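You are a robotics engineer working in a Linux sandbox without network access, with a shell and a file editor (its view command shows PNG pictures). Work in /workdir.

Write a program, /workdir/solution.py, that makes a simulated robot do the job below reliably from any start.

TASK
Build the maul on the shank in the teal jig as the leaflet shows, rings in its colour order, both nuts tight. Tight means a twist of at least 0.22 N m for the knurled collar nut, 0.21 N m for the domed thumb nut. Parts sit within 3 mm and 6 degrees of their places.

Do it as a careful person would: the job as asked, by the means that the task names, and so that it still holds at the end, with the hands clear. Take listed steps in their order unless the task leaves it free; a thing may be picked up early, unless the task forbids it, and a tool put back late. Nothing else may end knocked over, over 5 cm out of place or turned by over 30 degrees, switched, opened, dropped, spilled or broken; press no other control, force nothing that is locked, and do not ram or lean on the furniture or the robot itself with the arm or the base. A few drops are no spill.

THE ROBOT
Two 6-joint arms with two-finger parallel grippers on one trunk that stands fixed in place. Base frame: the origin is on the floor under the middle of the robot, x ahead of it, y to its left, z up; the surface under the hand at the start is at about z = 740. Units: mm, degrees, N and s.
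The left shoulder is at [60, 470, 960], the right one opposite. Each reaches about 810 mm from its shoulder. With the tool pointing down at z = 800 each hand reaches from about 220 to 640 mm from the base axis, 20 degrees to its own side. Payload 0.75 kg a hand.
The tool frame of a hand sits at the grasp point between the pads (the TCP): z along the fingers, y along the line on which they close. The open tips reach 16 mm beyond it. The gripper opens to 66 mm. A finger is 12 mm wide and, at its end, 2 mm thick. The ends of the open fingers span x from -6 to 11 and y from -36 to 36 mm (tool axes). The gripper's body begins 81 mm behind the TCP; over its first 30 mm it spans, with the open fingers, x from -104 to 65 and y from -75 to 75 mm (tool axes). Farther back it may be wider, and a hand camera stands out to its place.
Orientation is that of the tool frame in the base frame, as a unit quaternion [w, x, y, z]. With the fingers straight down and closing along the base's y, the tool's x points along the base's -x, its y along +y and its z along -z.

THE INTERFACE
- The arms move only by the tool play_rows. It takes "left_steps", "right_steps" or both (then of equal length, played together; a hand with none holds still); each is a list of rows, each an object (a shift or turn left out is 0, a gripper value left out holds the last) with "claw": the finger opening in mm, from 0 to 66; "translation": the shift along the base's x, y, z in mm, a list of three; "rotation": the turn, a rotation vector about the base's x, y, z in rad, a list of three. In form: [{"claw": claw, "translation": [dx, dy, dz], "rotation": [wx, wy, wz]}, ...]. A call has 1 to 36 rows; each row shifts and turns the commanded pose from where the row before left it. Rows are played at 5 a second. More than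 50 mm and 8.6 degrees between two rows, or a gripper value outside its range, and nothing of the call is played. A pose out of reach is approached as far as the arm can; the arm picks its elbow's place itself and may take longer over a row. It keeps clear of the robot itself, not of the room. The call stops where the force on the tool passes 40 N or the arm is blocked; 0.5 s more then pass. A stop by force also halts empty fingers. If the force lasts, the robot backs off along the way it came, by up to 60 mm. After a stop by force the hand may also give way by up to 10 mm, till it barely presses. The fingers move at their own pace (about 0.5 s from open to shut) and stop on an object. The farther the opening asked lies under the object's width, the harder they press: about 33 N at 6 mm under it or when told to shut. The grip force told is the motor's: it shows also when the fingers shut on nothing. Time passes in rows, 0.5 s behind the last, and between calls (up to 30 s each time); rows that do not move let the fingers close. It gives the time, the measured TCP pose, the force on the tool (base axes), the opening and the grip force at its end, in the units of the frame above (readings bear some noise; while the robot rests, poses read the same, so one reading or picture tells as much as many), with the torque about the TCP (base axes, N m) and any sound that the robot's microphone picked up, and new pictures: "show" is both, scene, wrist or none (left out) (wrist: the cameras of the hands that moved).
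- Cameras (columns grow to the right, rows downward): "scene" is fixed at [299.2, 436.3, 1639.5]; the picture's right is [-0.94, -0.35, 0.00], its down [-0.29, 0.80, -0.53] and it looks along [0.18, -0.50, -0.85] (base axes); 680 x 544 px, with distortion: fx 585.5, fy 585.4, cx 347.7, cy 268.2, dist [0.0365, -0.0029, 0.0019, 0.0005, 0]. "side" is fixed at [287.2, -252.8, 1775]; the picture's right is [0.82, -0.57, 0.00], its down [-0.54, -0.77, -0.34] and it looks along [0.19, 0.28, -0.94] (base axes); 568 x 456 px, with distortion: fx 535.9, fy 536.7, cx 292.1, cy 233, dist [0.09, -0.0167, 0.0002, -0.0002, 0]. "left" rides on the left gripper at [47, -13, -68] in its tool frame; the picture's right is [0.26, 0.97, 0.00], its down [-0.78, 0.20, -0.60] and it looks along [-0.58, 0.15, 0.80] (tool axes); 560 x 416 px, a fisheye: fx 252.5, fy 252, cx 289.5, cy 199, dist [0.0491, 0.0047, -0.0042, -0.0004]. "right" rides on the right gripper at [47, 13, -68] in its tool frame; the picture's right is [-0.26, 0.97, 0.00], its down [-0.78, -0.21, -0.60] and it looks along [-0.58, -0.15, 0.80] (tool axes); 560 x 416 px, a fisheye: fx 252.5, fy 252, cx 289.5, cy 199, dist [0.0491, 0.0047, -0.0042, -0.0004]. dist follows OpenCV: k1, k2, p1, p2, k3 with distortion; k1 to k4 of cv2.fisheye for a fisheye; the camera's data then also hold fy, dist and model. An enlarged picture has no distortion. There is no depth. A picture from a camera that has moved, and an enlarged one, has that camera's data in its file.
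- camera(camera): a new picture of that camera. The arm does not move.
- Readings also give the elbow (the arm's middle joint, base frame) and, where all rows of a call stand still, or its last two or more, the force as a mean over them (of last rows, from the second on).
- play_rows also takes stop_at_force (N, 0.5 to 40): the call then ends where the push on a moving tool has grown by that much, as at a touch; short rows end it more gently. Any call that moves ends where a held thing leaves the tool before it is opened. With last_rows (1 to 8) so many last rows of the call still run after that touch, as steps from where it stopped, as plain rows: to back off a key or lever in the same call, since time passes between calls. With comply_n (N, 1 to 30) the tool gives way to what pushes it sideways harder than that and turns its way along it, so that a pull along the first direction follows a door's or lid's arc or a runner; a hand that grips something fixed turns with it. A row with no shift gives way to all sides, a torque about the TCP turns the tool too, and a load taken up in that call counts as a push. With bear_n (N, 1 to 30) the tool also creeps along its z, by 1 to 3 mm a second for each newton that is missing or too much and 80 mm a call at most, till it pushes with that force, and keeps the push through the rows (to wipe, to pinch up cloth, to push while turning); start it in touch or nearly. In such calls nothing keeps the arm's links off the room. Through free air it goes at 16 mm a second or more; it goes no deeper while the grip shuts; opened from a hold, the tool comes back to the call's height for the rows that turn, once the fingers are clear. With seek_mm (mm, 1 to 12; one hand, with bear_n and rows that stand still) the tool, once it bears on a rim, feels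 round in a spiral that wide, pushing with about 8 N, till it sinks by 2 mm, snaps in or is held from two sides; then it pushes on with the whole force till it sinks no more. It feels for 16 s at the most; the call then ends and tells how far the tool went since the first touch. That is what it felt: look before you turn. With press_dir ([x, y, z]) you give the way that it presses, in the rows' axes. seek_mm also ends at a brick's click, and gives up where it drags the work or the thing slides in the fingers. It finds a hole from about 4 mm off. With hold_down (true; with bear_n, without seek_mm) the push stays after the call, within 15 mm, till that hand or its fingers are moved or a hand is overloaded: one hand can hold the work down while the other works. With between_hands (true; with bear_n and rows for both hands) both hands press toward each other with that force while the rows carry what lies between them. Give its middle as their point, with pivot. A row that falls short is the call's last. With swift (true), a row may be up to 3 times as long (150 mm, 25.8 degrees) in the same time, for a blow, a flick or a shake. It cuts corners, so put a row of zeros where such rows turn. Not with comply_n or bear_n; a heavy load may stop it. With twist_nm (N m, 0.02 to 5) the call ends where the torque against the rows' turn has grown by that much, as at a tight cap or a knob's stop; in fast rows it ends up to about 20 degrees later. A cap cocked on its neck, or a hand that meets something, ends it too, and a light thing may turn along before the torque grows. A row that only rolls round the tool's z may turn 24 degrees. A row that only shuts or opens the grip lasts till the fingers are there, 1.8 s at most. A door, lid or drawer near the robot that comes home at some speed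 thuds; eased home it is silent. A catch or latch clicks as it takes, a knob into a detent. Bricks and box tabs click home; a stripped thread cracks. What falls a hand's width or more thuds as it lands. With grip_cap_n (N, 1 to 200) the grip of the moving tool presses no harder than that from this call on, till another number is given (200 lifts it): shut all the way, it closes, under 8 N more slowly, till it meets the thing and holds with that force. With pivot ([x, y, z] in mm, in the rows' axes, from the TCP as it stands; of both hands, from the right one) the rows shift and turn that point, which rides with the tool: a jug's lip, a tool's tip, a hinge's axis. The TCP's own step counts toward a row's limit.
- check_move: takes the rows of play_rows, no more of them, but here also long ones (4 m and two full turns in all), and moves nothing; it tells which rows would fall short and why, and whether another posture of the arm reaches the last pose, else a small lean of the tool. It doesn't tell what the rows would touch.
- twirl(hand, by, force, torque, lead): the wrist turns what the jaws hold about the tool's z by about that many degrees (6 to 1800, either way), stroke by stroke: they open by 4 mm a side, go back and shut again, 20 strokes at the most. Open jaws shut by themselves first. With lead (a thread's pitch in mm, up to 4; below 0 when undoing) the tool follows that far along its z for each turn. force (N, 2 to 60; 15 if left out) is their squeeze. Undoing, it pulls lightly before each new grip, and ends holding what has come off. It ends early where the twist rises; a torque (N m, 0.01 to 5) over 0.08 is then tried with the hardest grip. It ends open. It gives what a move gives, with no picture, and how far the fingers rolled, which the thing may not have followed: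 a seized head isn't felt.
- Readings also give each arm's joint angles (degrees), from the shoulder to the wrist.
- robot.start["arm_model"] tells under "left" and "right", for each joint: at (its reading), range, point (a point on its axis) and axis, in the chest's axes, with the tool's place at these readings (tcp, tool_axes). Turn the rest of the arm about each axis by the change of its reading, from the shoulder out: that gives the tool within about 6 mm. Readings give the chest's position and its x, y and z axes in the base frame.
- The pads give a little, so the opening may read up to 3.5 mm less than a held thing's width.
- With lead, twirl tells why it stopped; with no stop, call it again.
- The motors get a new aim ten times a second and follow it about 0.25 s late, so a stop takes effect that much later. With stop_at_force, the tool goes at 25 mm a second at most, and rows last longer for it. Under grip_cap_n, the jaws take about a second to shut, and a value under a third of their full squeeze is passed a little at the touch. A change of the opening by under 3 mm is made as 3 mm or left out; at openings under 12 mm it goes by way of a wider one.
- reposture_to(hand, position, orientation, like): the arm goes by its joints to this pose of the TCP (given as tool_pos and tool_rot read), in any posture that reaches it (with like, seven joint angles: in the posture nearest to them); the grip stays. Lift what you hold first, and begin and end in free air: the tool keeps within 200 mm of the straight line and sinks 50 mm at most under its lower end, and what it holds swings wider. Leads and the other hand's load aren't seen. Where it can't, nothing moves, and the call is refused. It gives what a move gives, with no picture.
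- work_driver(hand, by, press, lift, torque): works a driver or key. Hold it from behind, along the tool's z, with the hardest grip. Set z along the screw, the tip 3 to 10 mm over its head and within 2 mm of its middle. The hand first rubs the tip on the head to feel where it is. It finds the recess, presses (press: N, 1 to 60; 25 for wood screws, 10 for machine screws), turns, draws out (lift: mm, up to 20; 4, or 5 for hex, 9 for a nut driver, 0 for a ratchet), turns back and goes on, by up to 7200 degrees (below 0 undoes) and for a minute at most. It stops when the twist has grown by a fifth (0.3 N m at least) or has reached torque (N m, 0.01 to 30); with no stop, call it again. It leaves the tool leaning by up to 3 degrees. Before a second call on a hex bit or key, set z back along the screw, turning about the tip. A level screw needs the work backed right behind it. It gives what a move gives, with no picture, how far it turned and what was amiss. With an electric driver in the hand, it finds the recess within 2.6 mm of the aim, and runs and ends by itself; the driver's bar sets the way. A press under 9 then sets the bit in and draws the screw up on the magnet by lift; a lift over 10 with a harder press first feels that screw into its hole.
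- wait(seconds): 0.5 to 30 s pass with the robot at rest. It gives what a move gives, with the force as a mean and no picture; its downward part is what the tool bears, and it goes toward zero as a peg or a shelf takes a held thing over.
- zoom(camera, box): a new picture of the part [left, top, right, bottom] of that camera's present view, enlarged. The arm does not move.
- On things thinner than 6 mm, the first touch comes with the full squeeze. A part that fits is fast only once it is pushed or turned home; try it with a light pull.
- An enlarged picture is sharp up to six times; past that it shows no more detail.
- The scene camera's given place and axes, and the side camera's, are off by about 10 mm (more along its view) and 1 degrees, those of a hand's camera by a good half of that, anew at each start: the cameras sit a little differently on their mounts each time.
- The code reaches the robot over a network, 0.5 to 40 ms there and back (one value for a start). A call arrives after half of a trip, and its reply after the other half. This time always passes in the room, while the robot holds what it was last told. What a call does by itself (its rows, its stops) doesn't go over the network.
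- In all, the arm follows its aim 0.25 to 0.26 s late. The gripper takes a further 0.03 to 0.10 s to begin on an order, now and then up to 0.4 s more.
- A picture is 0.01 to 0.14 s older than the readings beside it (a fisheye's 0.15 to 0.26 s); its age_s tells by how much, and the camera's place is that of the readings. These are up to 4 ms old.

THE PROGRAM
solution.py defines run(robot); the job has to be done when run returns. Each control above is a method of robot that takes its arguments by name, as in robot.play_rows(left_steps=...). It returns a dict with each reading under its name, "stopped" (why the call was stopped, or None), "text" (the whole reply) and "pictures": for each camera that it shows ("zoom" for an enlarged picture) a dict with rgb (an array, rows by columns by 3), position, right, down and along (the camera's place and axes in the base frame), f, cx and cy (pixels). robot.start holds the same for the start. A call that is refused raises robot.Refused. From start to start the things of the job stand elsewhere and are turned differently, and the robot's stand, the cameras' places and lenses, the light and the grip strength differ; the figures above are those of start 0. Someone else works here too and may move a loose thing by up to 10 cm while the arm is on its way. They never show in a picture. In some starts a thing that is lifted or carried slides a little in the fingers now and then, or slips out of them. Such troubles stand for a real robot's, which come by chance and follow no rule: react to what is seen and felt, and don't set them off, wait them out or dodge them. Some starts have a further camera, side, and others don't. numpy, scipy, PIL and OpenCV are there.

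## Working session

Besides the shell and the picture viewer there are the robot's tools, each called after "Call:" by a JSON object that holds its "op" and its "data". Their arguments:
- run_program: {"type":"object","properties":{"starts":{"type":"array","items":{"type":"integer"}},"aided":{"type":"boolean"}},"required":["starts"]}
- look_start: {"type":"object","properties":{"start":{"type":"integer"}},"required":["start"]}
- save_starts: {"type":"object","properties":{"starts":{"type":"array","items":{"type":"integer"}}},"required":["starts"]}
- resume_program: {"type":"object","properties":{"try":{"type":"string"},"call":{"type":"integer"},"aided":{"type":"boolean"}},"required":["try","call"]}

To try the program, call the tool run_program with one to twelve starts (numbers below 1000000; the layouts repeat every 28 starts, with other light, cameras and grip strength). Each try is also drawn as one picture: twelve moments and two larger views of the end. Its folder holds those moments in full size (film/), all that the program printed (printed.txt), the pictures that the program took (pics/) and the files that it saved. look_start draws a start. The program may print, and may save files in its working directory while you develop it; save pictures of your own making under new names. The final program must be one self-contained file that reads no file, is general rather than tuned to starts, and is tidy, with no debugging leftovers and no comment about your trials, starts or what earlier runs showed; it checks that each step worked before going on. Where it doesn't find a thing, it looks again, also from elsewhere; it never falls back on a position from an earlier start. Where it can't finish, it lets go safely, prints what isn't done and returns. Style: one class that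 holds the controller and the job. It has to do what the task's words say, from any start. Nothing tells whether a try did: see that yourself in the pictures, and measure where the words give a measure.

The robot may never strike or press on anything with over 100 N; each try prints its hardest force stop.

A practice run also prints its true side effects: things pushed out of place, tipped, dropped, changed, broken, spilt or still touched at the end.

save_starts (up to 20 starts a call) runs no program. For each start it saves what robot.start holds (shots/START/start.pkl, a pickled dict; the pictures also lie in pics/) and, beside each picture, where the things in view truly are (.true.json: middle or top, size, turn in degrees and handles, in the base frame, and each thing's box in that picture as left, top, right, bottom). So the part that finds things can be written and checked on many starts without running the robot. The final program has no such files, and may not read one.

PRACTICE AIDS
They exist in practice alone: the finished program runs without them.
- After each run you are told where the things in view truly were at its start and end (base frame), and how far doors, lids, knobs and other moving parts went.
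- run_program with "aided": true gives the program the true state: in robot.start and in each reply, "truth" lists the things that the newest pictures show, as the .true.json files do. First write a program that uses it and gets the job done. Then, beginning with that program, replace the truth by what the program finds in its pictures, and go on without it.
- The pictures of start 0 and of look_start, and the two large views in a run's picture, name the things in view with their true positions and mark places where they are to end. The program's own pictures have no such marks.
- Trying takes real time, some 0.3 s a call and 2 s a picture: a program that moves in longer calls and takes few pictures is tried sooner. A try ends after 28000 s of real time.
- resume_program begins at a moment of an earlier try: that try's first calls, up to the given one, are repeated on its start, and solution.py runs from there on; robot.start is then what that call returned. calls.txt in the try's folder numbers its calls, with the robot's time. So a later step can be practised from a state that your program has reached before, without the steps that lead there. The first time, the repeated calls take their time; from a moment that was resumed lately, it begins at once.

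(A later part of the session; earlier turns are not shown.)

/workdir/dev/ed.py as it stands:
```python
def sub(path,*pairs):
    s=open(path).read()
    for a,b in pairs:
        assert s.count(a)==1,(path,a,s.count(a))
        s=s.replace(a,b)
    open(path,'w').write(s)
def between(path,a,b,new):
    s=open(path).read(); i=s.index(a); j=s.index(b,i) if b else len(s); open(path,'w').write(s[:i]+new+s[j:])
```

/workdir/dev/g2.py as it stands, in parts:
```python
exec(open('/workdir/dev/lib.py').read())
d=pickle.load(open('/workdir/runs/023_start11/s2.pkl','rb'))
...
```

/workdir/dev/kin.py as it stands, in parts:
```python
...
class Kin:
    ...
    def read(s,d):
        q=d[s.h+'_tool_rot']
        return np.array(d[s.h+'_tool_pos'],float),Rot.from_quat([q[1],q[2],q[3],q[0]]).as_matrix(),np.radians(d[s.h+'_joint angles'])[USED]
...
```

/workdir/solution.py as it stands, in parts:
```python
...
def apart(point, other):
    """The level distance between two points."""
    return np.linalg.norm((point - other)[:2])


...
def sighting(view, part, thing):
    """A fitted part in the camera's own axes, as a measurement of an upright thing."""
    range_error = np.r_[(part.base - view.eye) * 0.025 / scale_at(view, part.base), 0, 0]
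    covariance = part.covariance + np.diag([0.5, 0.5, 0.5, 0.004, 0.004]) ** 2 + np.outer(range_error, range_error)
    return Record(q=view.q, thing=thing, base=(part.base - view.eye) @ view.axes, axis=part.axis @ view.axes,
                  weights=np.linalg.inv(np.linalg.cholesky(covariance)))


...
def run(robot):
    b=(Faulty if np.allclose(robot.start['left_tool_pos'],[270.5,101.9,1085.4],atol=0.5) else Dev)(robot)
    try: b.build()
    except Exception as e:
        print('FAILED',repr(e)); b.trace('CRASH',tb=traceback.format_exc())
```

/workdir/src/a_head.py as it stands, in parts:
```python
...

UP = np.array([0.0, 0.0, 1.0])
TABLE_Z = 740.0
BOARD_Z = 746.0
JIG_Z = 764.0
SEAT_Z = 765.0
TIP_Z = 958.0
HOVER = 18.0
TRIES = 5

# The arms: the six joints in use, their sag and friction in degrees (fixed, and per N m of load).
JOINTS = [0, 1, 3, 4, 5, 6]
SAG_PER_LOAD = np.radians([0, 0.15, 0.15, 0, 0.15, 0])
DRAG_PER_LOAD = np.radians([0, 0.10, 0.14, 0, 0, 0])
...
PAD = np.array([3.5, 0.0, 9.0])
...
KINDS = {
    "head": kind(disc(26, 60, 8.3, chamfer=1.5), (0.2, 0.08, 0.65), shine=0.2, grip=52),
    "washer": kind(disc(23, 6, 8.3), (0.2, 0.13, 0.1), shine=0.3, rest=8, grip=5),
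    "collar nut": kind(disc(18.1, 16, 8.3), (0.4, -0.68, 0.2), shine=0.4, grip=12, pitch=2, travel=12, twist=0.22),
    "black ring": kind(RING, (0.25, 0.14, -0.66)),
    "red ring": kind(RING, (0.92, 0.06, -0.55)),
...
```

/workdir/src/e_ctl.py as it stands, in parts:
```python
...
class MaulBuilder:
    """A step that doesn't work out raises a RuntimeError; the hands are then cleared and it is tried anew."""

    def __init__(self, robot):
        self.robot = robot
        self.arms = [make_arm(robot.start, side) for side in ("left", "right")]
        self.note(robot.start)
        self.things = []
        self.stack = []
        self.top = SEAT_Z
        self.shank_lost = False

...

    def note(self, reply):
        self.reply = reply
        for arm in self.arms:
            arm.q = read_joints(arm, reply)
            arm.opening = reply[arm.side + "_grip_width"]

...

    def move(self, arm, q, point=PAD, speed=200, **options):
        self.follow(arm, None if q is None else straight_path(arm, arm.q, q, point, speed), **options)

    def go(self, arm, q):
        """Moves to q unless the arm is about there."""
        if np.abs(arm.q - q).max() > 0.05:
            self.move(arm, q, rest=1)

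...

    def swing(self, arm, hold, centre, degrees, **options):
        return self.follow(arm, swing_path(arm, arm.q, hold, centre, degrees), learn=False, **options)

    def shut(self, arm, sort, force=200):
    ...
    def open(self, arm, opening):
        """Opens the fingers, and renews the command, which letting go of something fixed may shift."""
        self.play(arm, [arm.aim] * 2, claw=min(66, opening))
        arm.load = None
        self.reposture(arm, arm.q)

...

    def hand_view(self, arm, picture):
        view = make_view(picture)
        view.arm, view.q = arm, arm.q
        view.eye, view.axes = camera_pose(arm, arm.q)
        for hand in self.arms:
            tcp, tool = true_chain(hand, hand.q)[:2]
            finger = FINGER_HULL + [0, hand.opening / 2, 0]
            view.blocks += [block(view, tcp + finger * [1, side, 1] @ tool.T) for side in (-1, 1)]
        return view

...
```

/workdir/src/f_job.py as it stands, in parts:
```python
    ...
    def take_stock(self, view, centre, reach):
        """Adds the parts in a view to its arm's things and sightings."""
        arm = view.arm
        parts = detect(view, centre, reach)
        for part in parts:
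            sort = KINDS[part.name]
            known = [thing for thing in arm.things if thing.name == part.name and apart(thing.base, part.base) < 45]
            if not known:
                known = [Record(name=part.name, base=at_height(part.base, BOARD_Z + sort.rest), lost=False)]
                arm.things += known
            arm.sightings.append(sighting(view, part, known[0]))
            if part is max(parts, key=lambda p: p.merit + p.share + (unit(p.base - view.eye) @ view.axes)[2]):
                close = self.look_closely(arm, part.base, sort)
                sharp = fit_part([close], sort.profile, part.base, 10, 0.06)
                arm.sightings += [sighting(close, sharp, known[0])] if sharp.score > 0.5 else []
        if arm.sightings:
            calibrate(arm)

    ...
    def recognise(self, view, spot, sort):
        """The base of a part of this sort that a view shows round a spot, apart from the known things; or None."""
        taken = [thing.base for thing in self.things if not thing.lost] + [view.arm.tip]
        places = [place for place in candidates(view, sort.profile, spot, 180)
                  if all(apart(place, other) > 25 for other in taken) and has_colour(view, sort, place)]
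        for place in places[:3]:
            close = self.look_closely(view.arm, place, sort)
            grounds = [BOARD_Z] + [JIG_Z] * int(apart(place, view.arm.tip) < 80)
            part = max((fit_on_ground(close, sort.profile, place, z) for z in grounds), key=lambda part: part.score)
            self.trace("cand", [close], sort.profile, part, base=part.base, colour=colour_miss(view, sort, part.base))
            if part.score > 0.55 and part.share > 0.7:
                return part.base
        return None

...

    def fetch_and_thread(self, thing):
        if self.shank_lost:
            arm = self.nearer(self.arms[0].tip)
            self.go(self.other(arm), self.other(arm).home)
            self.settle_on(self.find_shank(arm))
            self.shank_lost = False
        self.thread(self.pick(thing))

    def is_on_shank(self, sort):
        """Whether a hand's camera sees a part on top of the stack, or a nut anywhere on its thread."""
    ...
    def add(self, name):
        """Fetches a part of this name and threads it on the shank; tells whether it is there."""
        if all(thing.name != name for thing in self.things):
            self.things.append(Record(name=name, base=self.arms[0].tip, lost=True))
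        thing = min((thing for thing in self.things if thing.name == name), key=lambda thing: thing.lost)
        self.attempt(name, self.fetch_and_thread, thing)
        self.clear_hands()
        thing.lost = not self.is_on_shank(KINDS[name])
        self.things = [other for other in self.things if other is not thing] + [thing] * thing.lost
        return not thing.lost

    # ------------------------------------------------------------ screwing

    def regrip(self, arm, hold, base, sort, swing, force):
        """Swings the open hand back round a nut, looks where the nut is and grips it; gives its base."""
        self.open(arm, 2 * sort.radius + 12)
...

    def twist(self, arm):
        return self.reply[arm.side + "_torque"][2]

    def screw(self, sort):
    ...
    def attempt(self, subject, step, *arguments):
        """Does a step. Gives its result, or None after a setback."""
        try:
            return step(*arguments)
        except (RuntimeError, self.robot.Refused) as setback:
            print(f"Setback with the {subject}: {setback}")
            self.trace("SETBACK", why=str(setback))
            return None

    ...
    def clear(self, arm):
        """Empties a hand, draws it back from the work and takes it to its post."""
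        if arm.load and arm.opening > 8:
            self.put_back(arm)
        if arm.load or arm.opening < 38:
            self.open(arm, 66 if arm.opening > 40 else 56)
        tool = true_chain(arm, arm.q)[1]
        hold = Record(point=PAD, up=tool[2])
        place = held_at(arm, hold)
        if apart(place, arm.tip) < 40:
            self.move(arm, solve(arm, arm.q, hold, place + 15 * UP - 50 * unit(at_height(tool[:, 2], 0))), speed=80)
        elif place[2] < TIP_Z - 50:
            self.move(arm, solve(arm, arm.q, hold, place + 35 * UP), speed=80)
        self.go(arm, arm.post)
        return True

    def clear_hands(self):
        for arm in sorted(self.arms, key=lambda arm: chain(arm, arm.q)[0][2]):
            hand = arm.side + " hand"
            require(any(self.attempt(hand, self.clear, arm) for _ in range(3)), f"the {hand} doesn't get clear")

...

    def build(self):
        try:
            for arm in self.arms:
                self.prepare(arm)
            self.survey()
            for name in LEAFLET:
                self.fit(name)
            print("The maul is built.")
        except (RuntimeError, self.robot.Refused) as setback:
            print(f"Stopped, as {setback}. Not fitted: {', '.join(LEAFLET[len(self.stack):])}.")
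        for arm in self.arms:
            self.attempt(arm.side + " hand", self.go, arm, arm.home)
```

```bash
cd /workdir; d=runs/026_start11; grep -E " (FOUND|NEG) " $d/trace.txt | sed 's/nb=.*//; s/name=//' | cut -d' ' -f2- | tr '\n' ';'; echo; awk '$1>=205' $d/trace.txt | grep -E " (FAULT|SETBACK|settled|search|cand) |swing=-?[246]0 off|ODD" | grep -v "torque grew"| sed 's/ share=1 / /; s/tilt=\[[^]]*\]//' | cut -c1-130; grep " cand " $d/trace.txt | sed 's/.*score=//; s/ share.*//' | tr '\n' ' '
```

```text
FOUND thumb nut off=[1.93 1.44 0] ;FOUND washer off=[4.75 0.67 -8] ;FOUND pommel off=[0.43 0.62 0] ;FOUND collar nut off=[-0.63 0.28 0] ;FOUND head off=[-0.27 0.34 0] ;FOUND red ring off=[0.05 0.44 0] ;FOUND beige ring off=[0.33 1.47 0] ;FOUND black ring off=[-0.89 0.72 0] ;FOUND brown ring off=[0.79 0.44 0] ;NEG collar nut res=None;NEG thumb nut res=None;NEG washer res=None;NEG pommel res=None;NEG beige ring res=None;NEG brown ring res=None;NEG black ring res=None;NEG collar nut res=None;NEG thumb nut res=None;NEG pommel res=None;
259 ODD text=stopped in row 7 (right hand): the held thing left the tool; the commanded pose is now the measured one
259 SETBACK why=stopped in row 7 (right hand): the held thing left the tool; the commanded pose is now the measured one
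273 search spot=[595.01 -359.49 746] #53
273 cand base=[602.01 -355.99 746] colour=1.46 score=0.74  #54
292 FAULT i=1
292 settled shank=[492.34 -62.02 765] lean=[39 35]
298 SETBACK why=the shank isn't where it was
326 settled shank=[510 -80 765] lean=[46 35]
329 search spot=[597.07 -358.13 746] #63
329 cand base=[601.82 -356.13 746] colour=1.48 score=0.76  #64
373 FAULT i=2
378 pick arm=right swing=40 off=[0.03 -0.69 0.69] colour=1.22 score=0.76  #72
733 FAULT i=3
737 ODD text=heard: thud
738 SETBACK why=let fall
812 FAULT i=5
818 pick arm=left swing=-60 off=[-0.61 -0.03 0.25] colour=0.92 score=0.75  #98
861 FAULT i=6
867 ODD text=heard: thud
868 SETBACK why=let fall
951 search spot=[448.70 76.66 746] #124
951 cand base=[298.95 -34.84 746] colour=0.26 score=0.80  #125
1059 search spot=[599.66 256.14 746] #147
1062 search spot=[680.30 244.17 746] #148
1066 search spot=[519.23 225.77 746] #149
1066 cand base=[448.48 9.77 746] colour=1.01 score=0.69  #150
1084 FAULT i=11
1084 settled shank=[491.78 -61.20 765] lean=[38 35]
1090 SETBACK why=the shank isn't where it was
1114 settled shank=[510 -80 765] lean=[46 35]
1120 search spot=[448.58 5.76 746] #160
1120 cand base=[448.58 8.51 746] colour=0.24 score=0.60  #161
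0.71 0.75 0.75 0.70 0.76 0.82 0.71 0.76 0.75 0.28 0.32 0.32 0.32 0.28 0.32 0.21 0.23 0.20 0.07 0.37 0.13 0.31 0.18 0.26 0.13 0.13 0.39 0.29 0.21 0.53 0.28 0.14 0.74 0.76 0.80 0.69 0.60 
```

View /workdir/runs/026_start23/film.png

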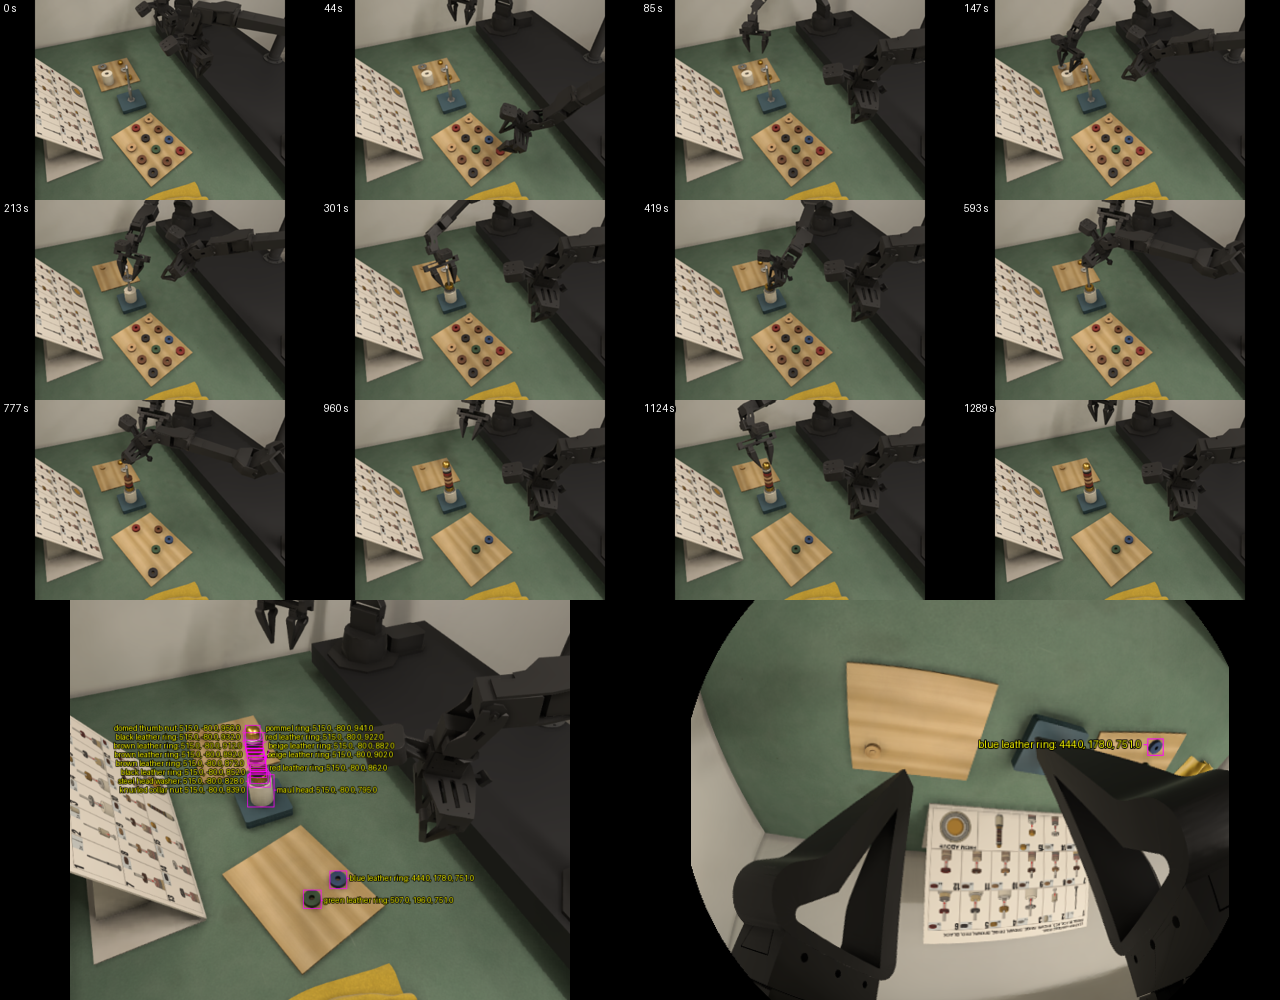

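```bash
cd /workdir; cat > /tmp/edit6.py <<'E'
import sys; sys.path.insert(0,'/workdir/dev')
from ed import sub, between
J='/workdir/src/f_job.py'
sub(J,
('''            grounds = [BOARD_Z] + [JIG_Z] * int(apart(place, view.arm.tip) < 80)
''','''            grounds = [TABLE_Z + sort.rest, BOARD_Z + sort.rest]
            if apart(place, view.arm.tip) < 80:
                grounds.append(JIG_Z)
'''),
('''        except (RuntimeError, self.robot.Refused) as setback:
            print(f"Setback''','''        except self.setbacks as setback:
            print(f"Setback'''),
('''        except (RuntimeError, self.robot.Refused) as setback:
            print(f"Stopped''','''        except self.setbacks as setback:
            print(f"Stopped'''),
('''self.go, arm, arm.home)
''','''self.retire, arm)
'''),
('''    def build(self):
''','''    def retire(self, arm):
        """Takes a hand home, after letting go of a part that it couldn't put back."""
        if arm.load:
            self.open(arm, 66)
        self.go(arm, arm.home)

    def build(self):
        """Does the whole job, or prints what is left undone."""
'''),
('''    def fetch_and_thread(self, thing):
''','''    def fetch_and_thread(self, thing):
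        """Takes a thing to the shank, which is looked for first if it has been missed."""
'''),
('''    def twist(self, arm):
''','''    def twist(self, arm):
        """The torque about the vertical that a hand bears, in N m."""
'''),
('''    def clear_hands(self):
''','''    def clear_hands(self):
        """Clears both hands, the lower one first."""
'''),
('''        """Empties a hand, draws it back from the work and takes it to its post."""''',
 '''        """Empties a hand, draws it back from the work and takes it to its post; gives True once it is there."""'''),
('''        thing.lost = not self.is_on_shank(KINDS[name])
        self.things = [other for other in self.things if other is not thing] + [thing] * thing.lost
        return not thing.lost
''','''        self.things = [other for other in self.things if other is not thing]
        if self.is_on_shank(KINDS[name]):
            return True
        thing.lost = True
        self.things.append(thing)
        return False
'''),
('''                arm.sightings += [sighting(close, sharp, known[0])] if sharp.score > 0.5 else []
''','''                if sharp.score > 0.5:
                    arm.sightings.append(sighting(close, sharp, known[0]))
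'''),
('''[thing.base for thing in self.things if not thing.lost] + [view.arm.tip]''','''[thing.base for thing in self.things if not thing.lost] + [view.arm.tip]'''))
sub('/workdir/src/e_ctl.py',
('''        self.robot = robot
''','''        self.robot = robot
        self.setbacks = (RuntimeError, np.linalg.LinAlgError, robot.Refused)
'''),
('''    """A step that doesn't work out raises a RuntimeError; the hands are then cleared and it is tried anew."""
''','''    """The controller and the job.

    A step that doesn't work out raises a RuntimeError; the hands are then cleared and it is tried anew.
    """
'''),
('''    def note(self, reply):
''','''    def note(self, reply):
        """Takes in the readings of a reply."""
'''),
('''    def move(self, arm, q, point=PAD, speed=200, **options):
''','''    def move(self, arm, q, point=PAD, speed=200, **options):
        """Moves to q so that a point of the tool goes straight, at so many mm a second."""
'''),
('''    def swing(self, arm, hold, centre, degrees, **options):
''','''    def swing(self, arm, hold, centre, degrees, **options):
        """Swings the hand about the vertical at centre. Tells whether it got through without a stop on twist."""
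'''),
('''    def hand_view(self, arm, picture):
''','''    def hand_view(self, arm, picture):
        """The view of a hand camera's picture, from where the camera really is and with the fingers as blocks."""
'''))
sub('/workdir/src/a_head.py',
('''UP = np.array([0.0, 0.0, 1.0])
TABLE_Z = 740.0
BOARD_Z = 746.0
JIG_Z = 764.0
SEAT_Z = 765.0
TIP_Z = 958.0
HOVER = 18.0
TRIES = 5
''','''UP = np.array([0.0, 0.0, 1.0])

# The heights of the table, the parts' boards, the jig, the shank's flange and its tip.
TABLE_Z = 740.0
BOARD_Z = TABLE_Z + 6
JIG_Z = TABLE_Z + 24
SEAT_Z = TABLE_Z + 25
TIP_Z = SEAT_Z + 193

HOVER = 18.0  # how high over the tip a part is carried
TRIES = 5  # for each part
'''))
E
python3 /tmp/edit6.py
cat > dev/final <<'E'
#!/bin/bash
cd /workdir; { cat src/[a-y]_*.py | grep -v -E '^\s*self\.(trace|save)\('; printf '\n\ndef run(robot):\n    MaulBuilder(robot).build()\n'; } > solution.py; python3 -c "import solution"; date
E
chmod +x dev/final; dev/final; wc solution.py; awk 'length>120' solution.py; grep -n -E "trace|truth|nut_state|pickle|open\(['\"]" solution.py
python3 - <<'E'
import ast,collections,re
src=open('/workdir/solution.py').read(); t=ast.parse(src)
for f in ast.walk(t):
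    if isinstance(f,ast.FunctionDef):
        st={n.id for n in ast.walk(f) if isinstance(n,ast.Name) and isinstance(n.ctx,ast.Store)}|{a.arg for a in f.args.args}
        ld={n.id for n in ast.walk(f) if isinstance(n,ast.Name) and isinstance(n.ctx,ast.Load)}
        if st-ld-{'_','self'}: print('unused in',f.name,st-ld-{'_','self'})
        if len(re.findall(r'\b'+f.name+r'\b',src))<2: print('never used',f.name)
for n in t.body:
    if isinstance(n,ast.Assign) and len(re.findall(r'\b'+n.targets[0].id+r'\b',src))<2: print('const unused',n.targets[0].id)
import builtins
defined={n.id for n in ast.walk(t) if isinstance(n,ast.Name) and isinstance(n.ctx,ast.Store)}|{a.arg for a in ast.walk(t) if isinstance(a,ast.arg)}|{f.name for f in ast.walk(t) if isinstance(f,(ast.FunctionDef,ast.ClassDef))}|{(a.asname or a.name) for a in ast.walk(t) if isinstance(a,ast.alias)}|set(dir(builtins))|{'setback'}
print('undefined',{n.id for n in ast.walk(t) if isinstance(n,ast.Name)}-defined)
meth={f.name for f in ast.walk(t) if isinstance(f,ast.FunctionDef)}|{n.attr for n in ast.walk(t) if isinstance(n,ast.Attribute) and isinstance(n.ctx,ast.Store)}
print('self attrs undefined',{n.attr for n in ast.walk(t) if isinstance(n,ast.Attribute) and isinstance(n.value,ast.Name) and n.value.id=='self'}-meth)
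E
```

```text
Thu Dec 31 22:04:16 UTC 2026
 1229  7570 61652 solution.py
never used run
never used __init__
undefined set()
self attrs undefined set()
```

```bash
cd /workdir && wc -l solution.py && python -c "import solution" && cp solution.py /tmp/solution_final_1.py && sed -n 1,200p solution.py
```

```text
1229 solution.py
"""Builds the leather-handled maul on the shank in the teal jig.

Neither arm gets over the shank with the tool straight down, so all parts are carried in a leaning
hand and the nuts are turned in strokes about the shank. The arms and hand cameras are calibrated
on the things on the table, and each part is measured against the shank before it is threaded.
Lengths are in mm; angles are in rad unless a name or comment says degrees.
"""
from types import SimpleNamespace as Record

import cv2
import numpy as np
from scipy.ndimage import maximum_filter
from scipy.optimize import least_squares
from scipy.spatial import ConvexHull
from scipy.spatial.transform import Rotation

UP = np.array([0.0, 0.0, 1.0])

# The heights of the table, the parts' boards, the jig, the shank's flange and its tip.
TABLE_Z = 740.0
BOARD_Z = TABLE_Z + 6
JIG_Z = TABLE_Z + 24
SEAT_Z = TABLE_Z + 25
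TIP_Z = SEAT_Z + 193

HOVER = 18.0  # how high over the tip a part is carried
TRIES = 5  # for each part

# The arms: the six joints in use, their sag and friction in degrees (fixed, and per N m of load).
JOINTS = [0, 1, 3, 4, 5, 6]
SAG_PER_LOAD = np.radians([0, 0.15, 0.15, 0, 0.15, 0])
DRAG_PER_LOAD = np.radians([0, 0.10, 0.14, 0, 0, 0])
DRAG = np.radians([0.1, 0, 0, 0, 0.15, 0.2])
# How far off the six joints, the flex of three of them and the turn of the hand camera may be.
ERROR_SPREAD = np.radians([0.3, 1.2, 1.5, 3, 2.5, 2.5, 0.12, 0.12, 0.3, 0.35, 0.35, 0.35])

# A finger in the tool frame, with y counted outward from its pad.
FINGER_EDGES = [((-0.9, 0, 16), (-17.1, 4.4, -30), 14), ((-0.9, 0, 16), (8.8, 0, 16), 8),
                ((8.8, 2.5, 16), (15.0, 14.6, -14), 12)]
FINGER_HULL = np.array([(x, y, 16) for x in (-1, 9) for y in (0, 2.5)]
                       + [(x, y, -70) for x in (-31, 27) for y in (8, 37)])
PAD = np.array([3.5, 0.0, 9.0])
PAD_OVER_TIP = 8.6


def disc(radius, height, bore, chamfer=0.8):
    """The profile of a turned part with a bore: (radius, height) corners from its underside round to its top."""
    return np.array([(0, 0), (radius - chamfer, 0), (radius, chamfer), (radius, height - chamfer),
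                     (radius - chamfer, height), (bore + chamfer, height), (bore, height - chamfer)])


def kind(profile, colour, shine=0.15, rest=0.0, grip=0.0, pitch=0.0, travel=0.0, twist=0.0):
    """A sort of part: its colour against the table's (red, blue, light), how much its light varies,
    how high above the board it rests and how high above its base the pads take it.
    A nut also has a pitch, the travel of its thread and the twist in N m at which it is tight."""
    return Record(profile=profile, radius=profile[:, 0].max(), height=profile[:, 1].max(), colour=np.array(colour),
                  spread=np.array([0.1, 0.08 + 0.2 * abs(colour[1]), shine]), rest=rest, grip=grip,
                  pitch=pitch, travel=travel, twist=twist)


SHANK = np.array([(8, 0), (8, 75), (5, 81), (5, 191), (3.5, 193), (0, 193)])
RING = disc(17, 10, 5.3, chamfer=0.7)
DOME = np.array([(0, 0), (13.3, 0), (14.2, 0.8), (14.2, 13.4), (12.6, 14.4), (10.6, 17.8), (5.5, 20), (0, 20.3)])
KINDS = {
    "head": kind(disc(26, 60, 8.3, chamfer=1.5), (0.2, 0.08, 0.65), shine=0.2, grip=52),
    "washer": kind(disc(23, 6, 8.3), (0.2, 0.13, 0.1), shine=0.3, rest=8, grip=5),
    "collar nut": kind(disc(18.1, 16, 8.3), (0.4, -0.68, 0.2), shine=0.4, grip=12, pitch=2, travel=12, twist=0.22),
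    "black ring": kind(RING, (0.25, 0.14, -0.66)),
    "red ring": kind(RING, (0.92, 0.06, -0.55)),
    "brown ring": kind(RING, (0.55, -0.12, -0.36)),
    "beige ring": kind(RING, (0.36, -0.14, 0.3)),
    "blue ring": kind(RING, (-0.02, 0.49, -0.22)),
    "green ring": kind(RING, (-0.06, -0.1, -0.15)),
    "pommel": kind(disc(18, 9, 5.3), (0.2, 0.13, 0.45), shine=0.3),
    "thumb nut": kind(DOME, (0.4, -0.62, 0.0), shine=0.3, grip=11, pitch=1.5, travel=9, twist=0.21),
}
TEAL = np.array([-0.08, 0.28, -0.35])

# The leaflet's order, from the jig up.
LEAFLET = ["head", "washer", "collar nut", "black ring", "red ring", "brown ring", "beige ring", "brown ring",
           "beige ring", "brown ring", "red ring", "black ring", "pommel", "thumb nut"]

# Spots that cover the table in front of an arm: distance from its shoulder, and degrees toward the other arm.
SCAN = [(520, 28), (600, 45), (550, 0), (420, 70), (660, 20), (330, 35), (450, -30), (620, 70)]


# ---------------------------------------------------------------- kinematics

def unit(vector):
    return vector / (np.linalg.norm(vector, axis=-1, keepdims=True) + 1e-12)


def turn(rotvec):
    """The matrix of a rotation vector."""
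    return cv2.Rodrigues(np.asarray(rotvec, float))[0]


def level(heading):
    """The level direction with this heading."""
    return np.array([np.cos(heading), np.sin(heading), 0.0])


def heading_of(vector):
    return np.arctan2(vector[1], vector[0])


def at_height(point, z):
    return np.array([point[0], point[1], z], float)


def apart(point, other):
    """The level distance between two points."""
    return np.linalg.norm((point - other)[:2])


def leaning(degrees, point=(0, 0, 0)):
    """A hold: a point of the tool frame, and the direction in it that is to point up."""
    lean = np.radians(degrees)
    return Record(point=np.array(point, float), up=np.array([-np.sin(lean), 0, -np.cos(lean)]))


def make_arm(start, side):
    """An arm's model and state, not yet calibrated."""
    model, picture = start["arm_model"][side], start["pictures"][side]
    chest = np.array(start["chest position"])
    arm = Record(side=side, picture=picture, zero=np.radians(model["at"])[JOINTS],
                 limits=np.radians(model["range"])[JOINTS], points=np.array(model["point"])[JOINTS] + chest,
                 axes=unit(np.array(model["axis"])[JOINTS]), tcp=np.array(model["tcp"]) + chest,
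                 tool=Rotation.from_matrix(np.transpose(model["tool_axes"])).as_matrix(),
                 errors=np.zeros(12), offset=np.zeros(6), flex=np.zeros(6), trend=np.zeros(6), trim=np.zeros((2, 6)),
                 sightings=[], things=[], aim=None, load=None, opening=66.0)
    arm.q, arm.shoulder = arm.zero.copy(), arm.points[1]
    arm.eye = arm.tool.T @ (picture["position"] - arm.tcp)
    arm.eye_axes = arm.tool.T @ camera_axes(picture)
    return arm


def chain(arm, q):
    """The tool's place and axes at these joint angles, and each joint's place and axis."""
    rotation, shift = np.eye(3), np.zeros(3)
    points, axes = np.empty((6, 3)), np.empty((6, 3))
    for i in range(6):
        points[i], axes[i] = rotation @ arm.points[i] + shift, rotation @ arm.axes[i]
        rotation = rotation @ turn(arm.axes[i] * (q[i] - arm.zero[i]))
        shift = points[i] - rotation @ arm.points[i]
    return rotation @ arm.tcp + shift, rotation @ arm.tool, points, axes


def joint_loads(arm, q):
    """Roughly what the arm's own weight puts on each joint, in N m."""
    _, tool, points, axes = chain(arm, q)
    centres = np.vstack([(points[1:-1] + points[2:]) / 2, points[5] - 25 * tool[:, 0]])
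    weights = np.triu(np.ones((6, 5)), -1) * [8.0, 3.2, 4.0, 1.1, 6.0]
    levers = (weights @ centres - weights.sum(1)[:, None] * points) / 1000
    return axes[:, 1] * levers[:, 0] - axes[:, 0] * levers[:, 1]


def true_chain(arm, q):
    """Like chain, for where the arm really is when its motors read q."""
    return chain(arm, q + arm.offset + arm.flex * joint_loads(arm, q))


def read_joints(arm, reply):
    """The joint angles of a reply, refined by its finer tool pose."""
    q = np.radians(reply[arm.side + "_joint angles"])[JOINTS]
    tcp, tool, points, axes = chain(arm, q)
    told = Rotation.from_quat(np.roll(reply[arm.side + "_tool_rot"], -1)).as_matrix()
    miss = np.r_[(reply[arm.side + "_tool_pos"] - tcp) / 200, Rotation.from_matrix(told @ tool.T).as_rotvec()]
    jacobian = np.vstack([np.cross(axes, tcp - points).T / 200, axes.T])
    return q + np.linalg.solve(jacobian.T @ jacobian + np.eye(6), jacobian.T @ miss)


def solve(arm, q, hold, target, heading=None, in_plane=False):
    """Joint angles near q that bring a hold upright to a target, or None.

    The turn about the vertical is set by heading, or by an unrolled forearm (in_plane), or left free.
    """
    q = np.array(q, float)
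    for _ in range(60):
        tcp, tool, points, axes = true_chain(arm, q)
        place, up = tcp + tool @ hold.point, tool @ hold.up
        miss = np.r_[target - place, -200 * up[:2]]
        jacobian = np.vstack([np.cross(axes, place - points).T, 200 * np.cross(axes, up).T[:2]])
        if heading is not None:
            miss = np.r_[miss, 200 * np.angle(np.exp(1j * (heading + np.pi / 2 - heading_of(tool[:, 1]))))]
            jacobian = np.vstack([jacobian, 200 * axes[:, 2]])
        elif in_plane:
            miss = np.r_[miss, -200 * q[3]]
            jacobian = np.vstack([jacobian, 200 * np.eye(6)[3]])
        if np.linalg.norm(miss) < 0.02:
            inside = np.all((q > arm.limits[:, 0] + 0.1) & (q < arm.limits[:, 1] - 0.1))
            return q if inside and q[2] > np.radians(30) else None
        step = jacobian.T @ np.linalg.solve(jacobian @ jacobian.T + 4 * np.eye(len(miss)), miss)
        q += step * min(1.0, 0.25 / np.abs(step).max())
    return None


def posture(arm, hold, target, swing=0):
    """Elbow-up joint angles for a hold at a target, swung about it by so many degrees; None if out of reach.
```

Call:
{"op": "run_program", "data": {"starts": [108,109,110,111,112,113]}}

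```text
start 108: the program ran to its end; ended at 1304 s after 696 calls; force stops 0; side effects: none; picture: runs/027_start108/film.png
truly, at the start (base frame, mm): maul head middle [610.0, -315.0, 776.0], turned 78.0 degrees; steel head washer middle [584.0, -440.0, 757.0], turned 78.0 degrees; black leather ring middle [553.0, 136.0, 751.0], turned 103.0 degrees; red leather ring middle [459.0, 247.0, 751.0], turned 103.0 degrees; brown leather ring middle [602.0, 214.0, 751.0], turned 103.0 degrees; beige leather ring middle [503.0, 57.0, 751.0], turned 103.0 degrees; brown leather ring middle [523.0, 262.0, 751.0], turned 103.0 degrees; beige leather ring middle [617.0, 151.0, 751.0], turned 103.0 degrees; brown leather ring middle [488.0, 121.0, 751.0], turned 103.0 degrees; red leather ring middle [567.0, 72.0, 751.0], turned 103.0 degrees; black leather ring middle [587.0, 277.0, 751.0], turned 103.0 degrees; pommel ring middle [500.0, -353.0, 750.0], turned 78.0 degrees; knurled collar nut middle [514.0, -283.0, 754.0], turned 78.0 degrees; domed thumb nut middle [485.0, -422.0, 756.0], turned 78.0 degrees; blue leather ring middle [474.0, 184.0, 751.0], turned 103.0 degrees; maul shank middle [515.0, -80.0, 856.0], turned -90.0 degrees
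truly, at the end (base frame, mm): maul head middle [515.0, -80.0, 795.0], turned 100.0 degrees; steel head washer middle [515.0, -80.0, 828.0], turned 114.0 degrees; black leather ring middle [515.0, -80.0, 852.0], turned 82.0 degrees; red leather ring middle [515.0, -80.0, 862.0], turned 76.0 degrees; brown leather ring middle [515.0, -80.0, 872.0], turned 78.0 degrees; beige leather ring middle [515.0, -80.0, 882.0], turned 87.0 degrees; brown leather ring middle [515.0, -80.0, 892.0], turned 66.0 degrees; beige leather ring middle [515.0, -80.0, 902.0], turned 71.0 degrees; brown leather ring middle [515.0, -80.0, 912.0], turned 78.0 degrees; red leather ring middle [515.0, -80.0, 922.0], turned 75.0 degrees; black leather ring middle [515.0, -80.0, 932.0], turned 58.0 degrees; pommel ring middle [515.0, -80.0, 941.0], turned 92.0 degrees; knurled collar nut middle [515.0, -80.0, 839.0], turned 86.0 degrees; domed thumb nut middle [515.0, -80.0, 956.0], turned 93.0 degrees; blue leather ring middle [474.0, 184.0, 751.0], turned 103.0 degrees; green leather ring middle [538.0, 199.0, 751.0], turned 103.0 degrees
The collar nut is tight: it bears a twist of 0.47 N m.
The thumb nut is tight: it bears a twist of 0.29 N m.
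The maul is built.

start 109: the program ran to its end; ended at 1300 s after 695 calls; force stops 0; side effects: none; picture: runs/027_start109/film.png
truly, at the start (base frame, mm): maul head middle [596.0, -308.0, 776.0], turned 94.0 degrees; steel head washer middle [604.0, -436.0, 757.0], turned 94.0 degrees; black leather ring middle [543.0, 138.0, 751.0], turned 94.0 degrees; red leather ring middle [468.0, 263.0, 751.0], turned 94.0 degrees; brown leather ring middle [604.0, 207.0, 751.0], turned 94.0 degrees; beige leather ring middle [482.0, 68.0, 751.0], turned 94.0 degrees; brown leather ring middle [534.0, 267.0, 751.0], turned 94.0 degrees; beige leather ring middle [609.0, 142.0, 751.0], turned 94.0 degrees; brown leather ring middle [477.0, 133.0, 751.0], turned 94.0 degrees; red leather ring middle [548.0, 73.0, 751.0], turned 94.0 degrees; black leather ring middle [600.0, 272.0, 751.0], turned 94.0 degrees; pommel ring middle [500.0, -375.0, 750.0], turned 94.0 degrees; knurled collar nut middle [495.0, -303.0, 754.0], turned 94.0 degrees; domed thumb nut middle [505.0, -445.0, 756.0], turned 94.0 degrees; blue leather ring middle [473.0, 198.0, 751.0], turned 94.0 degrees; green leather ring middle [538.0, 203.0, 751.0], turned 94.0 degrees
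truly, at the end (base frame, mm): maul head middle [515.0, -80.0, 795.0], turned 117.0 degrees; steel head washer middle [515.0, -80.0, 828.0], turned 131.0 degrees; black leather ring middle [515.0, -80.0, 852.0], turned 73.0 degrees; red leather ring middle [515.0, -80.0, 862.0], turned 62.0 degrees; brown leather ring middle [515.0, -80.0, 872.0], turned 59.0 degrees; beige leather ring middle [515.0, -80.0, 902.0], turned 70.0 degrees; brown leather ring middle [515.0, -80.0, 892.0], turned 48.0 degrees; beige leather ring middle [515.0, -80.0, 882.0], turned 62.0 degrees; brown leather ring middle [515.0, -80.0, 912.0], turned 66.0 degrees; red leather ring middle [515.0, -80.0, 922.0], turned 64.0 degrees; black leather ring middle [515.0, -80.0, 932.0], turned 42.0 degrees; pommel ring middle [515.0, -80.0, 941.0], turned 101.0 degrees; knurled collar nut middle [515.0, -80.0, 839.0], turned 107.0 degrees; domed thumb nut middle [515.0, -80.0, 956.0], turned 107.0 degrees; blue leather ring middle [473.0, 198.0, 751.0], turned 94.0 degrees; green leather ring middle [539.0, 203.0, 751.0], turned 94.0 degrees
The collar nut is tight: it bears a twist of 0.44 N m.
The thumb nut is tight: it bears a twist of 0.31 N m.
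The maul is built.

start 110: the program ran to its end; ended at 1316 s after 714 calls; force stops 0; side effects: none; picture: runs/027_start110/film.png
truly, at the start (base frame, mm): maul head middle [581.0, -311.0, 776.0], turned 57.0 degrees; steel head washer middle [511.0, -418.0, 757.0], turned 57.0 degrees; black leather ring middle [560.0, 133.0, 751.0], turned 85.0 degrees; red leather ring middle [505.0, 269.0, 751.0], turned 85.0 degrees; brown leather ring middle [631.0, 192.0, 751.0], turned 85.0 degrees; beige leather ring middle [488.0, 75.0, 751.0], turned 85.0 degrees; brown leather ring middle [571.0, 263.0, 751.0], turned 85.0 degrees; beige leather ring middle [625.0, 128.0, 751.0], turned 85.0 degrees; brown leather ring middle [494.0, 139.0, 751.0], turned 85.0 degrees; red leather ring middle [554.0, 69.0, 751.0], turned 85.0 degrees; black leather ring middle [637.0, 257.0, 751.0], turned 85.0 degrees; pommel ring middle [465.0, -307.0, 750.0], turned 57.0 degrees; knurled collar nut middle [504.0, -246.0, 754.0], turned 57.0 degrees; domed thumb nut middle [426.0, -365.0, 756.0], turned 57.0 degrees; maul shank middle [515.0, -80.0, 856.0], turned -90.0 degrees; maul jig middle [515.0, -80.0, 752.0], turned -90.0 degrees
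truly, at the end (base frame, mm): maul head middle [515.0, -80.0, 795.0], turned 77.0 degrees; steel head washer middle [515.0, -80.0, 828.0], turned 82.0 degrees; black leather ring middle [515.0, -80.0, 852.0], turned 65.0 degrees; red leather ring middle [515.0, -80.0, 862.0], turned 53.0 degrees; brown leather ring middle [515.0, -80.0, 872.0], turned 54.0 degrees; beige leather ring middle [515.0, -80.0, 902.0], turned 67.0 degrees; brown leather ring middle [515.0, -80.0, 912.0], turned 45.0 degrees; beige leather ring middle [515.0, -80.0, 882.0], turned 58.0 degrees; brown leather ring middle [515.0, -80.0, 892.0], turned 63.0 degrees; red leather ring middle [515.0, -80.0, 922.0], turned 60.0 degrees; black leather ring middle [515.0, -80.0, 932.0], turned 41.0 degrees; pommel ring middle [515.0, -80.0, 941.0], turned 60.0 degrees; knurled collar nut middle [515.0, -80.0, 839.0], turned 56.0 degrees; domed thumb nut middle [515.0, -80.0, 956.0], turned 59.0 degrees; maul parts board middle [506.0, -334.0, 748.0], turned -123.0 degrees; blue leather ring middle [500.0, 204.0, 751.0], turned 85.0 degrees
The collar nut is tight: it bears a twist of 0.48 N m.
Setback with the thumb nut: it isn't where it was
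The thumb nut is tight: it bears a twist of 0.32 N m.
The maul is built.

start 111: the program ran to its end; ended at 1348 s after 750 calls; force stops 0; side effects: none; picture: runs/027_start111/film.png
truly, at the start (base frame, mm): maul head middle [601.0, -269.0, 776.0], turned 71.0 degrees; steel head washer middle [560.0, -390.0, 757.0], turned 71.0 degrees; black leather ring middle [515.0, 130.0, 751.0], turned 86.0 degrees; red leather ring middle [458.0, 264.0, 751.0], turned 86.0 degrees; brown leather ring middle [585.0, 191.0, 751.0], turned 86.0 degrees; beige leather ring middle [445.0, 69.0, 751.0], turned 86.0 degrees; brown leather ring middle [524.0, 260.0, 751.0], turned 86.0 degrees; beige leather ring middle [581.0, 126.0, 751.0], turned 86.0 degrees; brown leather ring middle [450.0, 134.0, 751.0], turned 86.0 degrees; red leather ring middle [511.0, 65.0, 751.0], turned 86.0 degrees; black leather ring middle [590.0, 255.0, 751.0], turned 86.0 degrees; pommel ring middle [487.0, -294.0, 750.0], turned 71.0 degrees; knurled collar nut middle [510.0, -225.0, 754.0], turned 71.0 degrees; domed thumb nut middle [464.0, -360.0, 756.0], turned 71.0 degrees; blue leather ring middle [454.0, 199.0, 751.0], turned 86.0 degrees; maul shank middle [515.0, -80.0, 856.0], turned -90.0 degrees
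truly, at the end (base frame, mm): maul head middle [515.0, -80.0, 795.0], turned 88.0 degrees; steel head washer middle [515.0, -80.0, 828.0], turned 102.0 degrees; black leather ring middle [515.0, -80.0, 852.0], turned 72.0 degrees; red leather ring middle [515.0, -80.0, 862.0], turned 60.0 degrees; brown leather ring middle [515.0, -80.0, 872.0], turned 58.0 degrees; beige leather ring middle [515.0, -80.0, 902.0], turned 74.0 degrees; brown leather ring middle [515.0, -80.0, 892.0], turned 51.0 degrees; beige leather ring middle [515.0, -80.0, 882.0], turned 62.0 degrees; brown leather ring middle [515.0, -80.0, 912.0], turned 68.0 degrees; red leather ring middle [515.0, -80.0, 922.0], turned 71.0 degrees; black leather ring middle [515.0, -80.0, 932.0], turned 43.0 degrees; pommel ring middle [515.0, -80.0, 941.0], turned 74.0 degrees; knurled collar nut middle [515.0, -80.0, 839.0], turned 78.0 degrees; domed thumb nut middle [515.0, -80.0, 956.0], turned 80.0 degrees; blue leather ring middle [454.0, 199.0, 751.0], turned 86.0 degrees; maul parts board middle [536.0, -317.0, 748.0], turned -110.0 degrees
The collar nut is tight: it bears a twist of 0.42 N m.
The thumb nut is tight: it bears a twist of 0.30 N m.
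The maul is built.

start 112: the program ran to its end; ended at 1198 s after 596 calls; force stops 0; side effects: none; picture: runs/027_start112/film.png
truly, at the start (base frame, mm): maul head middle [616.0, -247.0, 776.0], turned 80.0 degrees; steel head washer middle [593.0, -373.0, 757.0], turned 80.0 degrees; black leather ring middle [528.0, 132.0, 751.0], turned 88.0 degrees; red leather ring middle [468.0, 265.0, 751.0], turned 88.0 degrees; brown leather ring middle [597.0, 194.0, 751.0], turned 88.0 degrees; beige leather ring middle [460.0, 70.0, 751.0], turned 88.0 degrees; brown leather ring middle [534.0, 262.0, 751.0], turned 88.0 degrees; beige leather ring middle [594.0, 129.0, 751.0], turned 88.0 degrees; brown leather ring middle [462.0, 135.0, 751.0], turned 88.0 degrees; red leather ring middle [525.0, 67.0, 751.0], turned 88.0 degrees; black leather ring middle [600.0, 259.0, 751.0], turned 88.0 degrees; pommel ring middle [507.0, -289.0, 750.0], turned 80.0 degrees; knurled collar nut middle [519.0, -218.0, 754.0], turned 80.0 degrees; domed thumb nut middle [495.0, -358.0, 756.0], turned 80.0 degrees; blue leather ring middle [465.0, 200.0, 751.0], turned 88.0 degrees; maul shank middle [515.0, -80.0, 856.0], turned -90.0 degrees
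truly, at the end (base frame, mm): maul head middle [515.0, -80.0, 795.0], turned 97.0 degrees; steel head washer middle [515.0, -80.0, 828.0], turned 108.0 degrees; black leather ring middle [528.0, 132.0, 751.0], turned 88.0 degrees; red leather ring middle [515.0, -80.0, 862.0], turned 53.0 degrees; brown leather ring middle [597.0, 194.0, 751.0], turned 88.0 degrees; beige leather ring middle [460.0, 70.0, 751.0], turned 88.0 degrees; brown leather ring middle [515.0, -80.0, 852.0], turned 60.0 degrees; beige leather ring middle [594.0, 129.0, 751.0], turned 88.0 degrees; brown leather ring middle [462.0, 135.0, 751.0], turned 88.0 degrees; red leather ring middle [526.0, 67.0, 751.0], turned 88.0 degrees; black leather ring middle [600.0, 259.0, 751.0], turned 88.0 degrees; pommel ring middle [507.0, -289.0, 750.0], turned 80.0 degrees; knurled collar nut middle [515.0, -80.0, 839.0], turned 78.0 degrees; domed thumb nut middle [495.0, -358.0, 756.0], turned 80.0 degrees; blue leather ring middle [465.0, 200.0, 751.0], turned 88.0 degrees; green leather ring middle [531.0, 197.0, 751.0], turned 88.0 degrees
The collar nut is tight: it bears a twist of 0.48 N m.
Setback with the brown ring: it is nowhere to be seen
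Setback with the brown ring: it is nowhere to be seen
Setback with the brown ring: it is nowhere to be seen
Setback with the brown ring: it is nowhere to be seen
Setback with the brown ring: it is nowhere to be seen
Stopped, as the brown ring couldn't be fitted. Not fitted: brown ring, beige ring, brown ring, beige ring, brown ring, red ring, black ring, pommel, thumb nut.

start 113: the program ran to its end; ended at 1254 s after 682 calls; force stops 0; side effects: none; picture: runs/027_start113/film.png
truly, at the start (base frame, mm): maul head middle [594.0, -238.0, 776.0], turned 89.0 degrees; steel head washer middle [592.0, -366.0, 757.0], turned 89.0 degrees; black leather ring middle [504.0, 126.0, 751.0], turned 78.0 degrees; red leather ring middle [466.0, 267.0, 751.0], turned 78.0 degrees; brown leather ring middle [582.0, 177.0, 751.0], turned 78.0 degrees; beige leather ring middle [426.0, 76.0, 751.0], turned 78.0 degrees; brown leather ring middle [530.0, 254.0, 751.0], turned 78.0 degrees; beige leather ring middle [569.0, 113.0, 751.0], turned 78.0 degrees; brown leather ring middle [439.0, 140.0, 751.0], turned 78.0 degrees; red leather ring middle [491.0, 63.0, 751.0], turned 78.0 degrees; black leather ring middle [595.0, 240.0, 751.0], turned 78.0 degrees; pommel ring middle [493.0, -296.0, 750.0], turned 89.0 degrees; knurled collar nut middle [494.0, -224.0, 754.0], turned 89.0 degrees; domed thumb nut middle [492.0, -366.0, 756.0], turned 89.0 degrees; maul shank middle [515.0, -80.0, 856.0], turned -90.0 degrees; maul jig middle [515.0, -80.0, 752.0], turned -90.0 degrees
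truly, at the end (base frame, mm): maul head middle [515.0, -80.0, 795.0], turned 108.0 degrees; steel head washer middle [515.0, -80.0, 828.0], turned 113.0 degrees; black leather ring middle [515.0, -80.0, 852.0], turned 57.0 degrees; red leather ring middle [515.0, -80.0, 862.0], turned 48.0 degrees; brown leather ring middle [515.0, -80.0, 872.0], turned 50.0 degrees; beige leather ring middle [515.0, -80.0, 882.0], turned 67.0 degrees; brown leather ring middle [515.0, -80.0, 892.0], turned 44.0 degrees; beige leather ring middle [515.0, -80.0, 902.0], turned 52.0 degrees; brown leather ring middle [515.0, -80.0, 912.0], turned 58.0 degrees; red leather ring middle [515.0, -80.0, 922.0], turned 59.0 degrees; black leather ring middle [515.0, -80.0, 932.0], turned 38.0 degrees; pommel ring middle [515.0, -80.0, 941.0], turned 96.0 degrees; knurled collar nut middle [515.0, -80.0, 839.0], turned 97.0 degrees; domed thumb nut middle [515.0, -80.0, 956.0], turned 93.0 degrees; blue leather ring middle [453.0, 204.0, 751.0], turned 78.0 degrees; green leather ring middle [517.0, 190.0, 751.0], turned 78.0 degrees
The collar nut is tight: it bears a twist of 0.45 N m.
The thumb nut is tight: it bears a twist of 0.36 N m.
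The maul is built.
```

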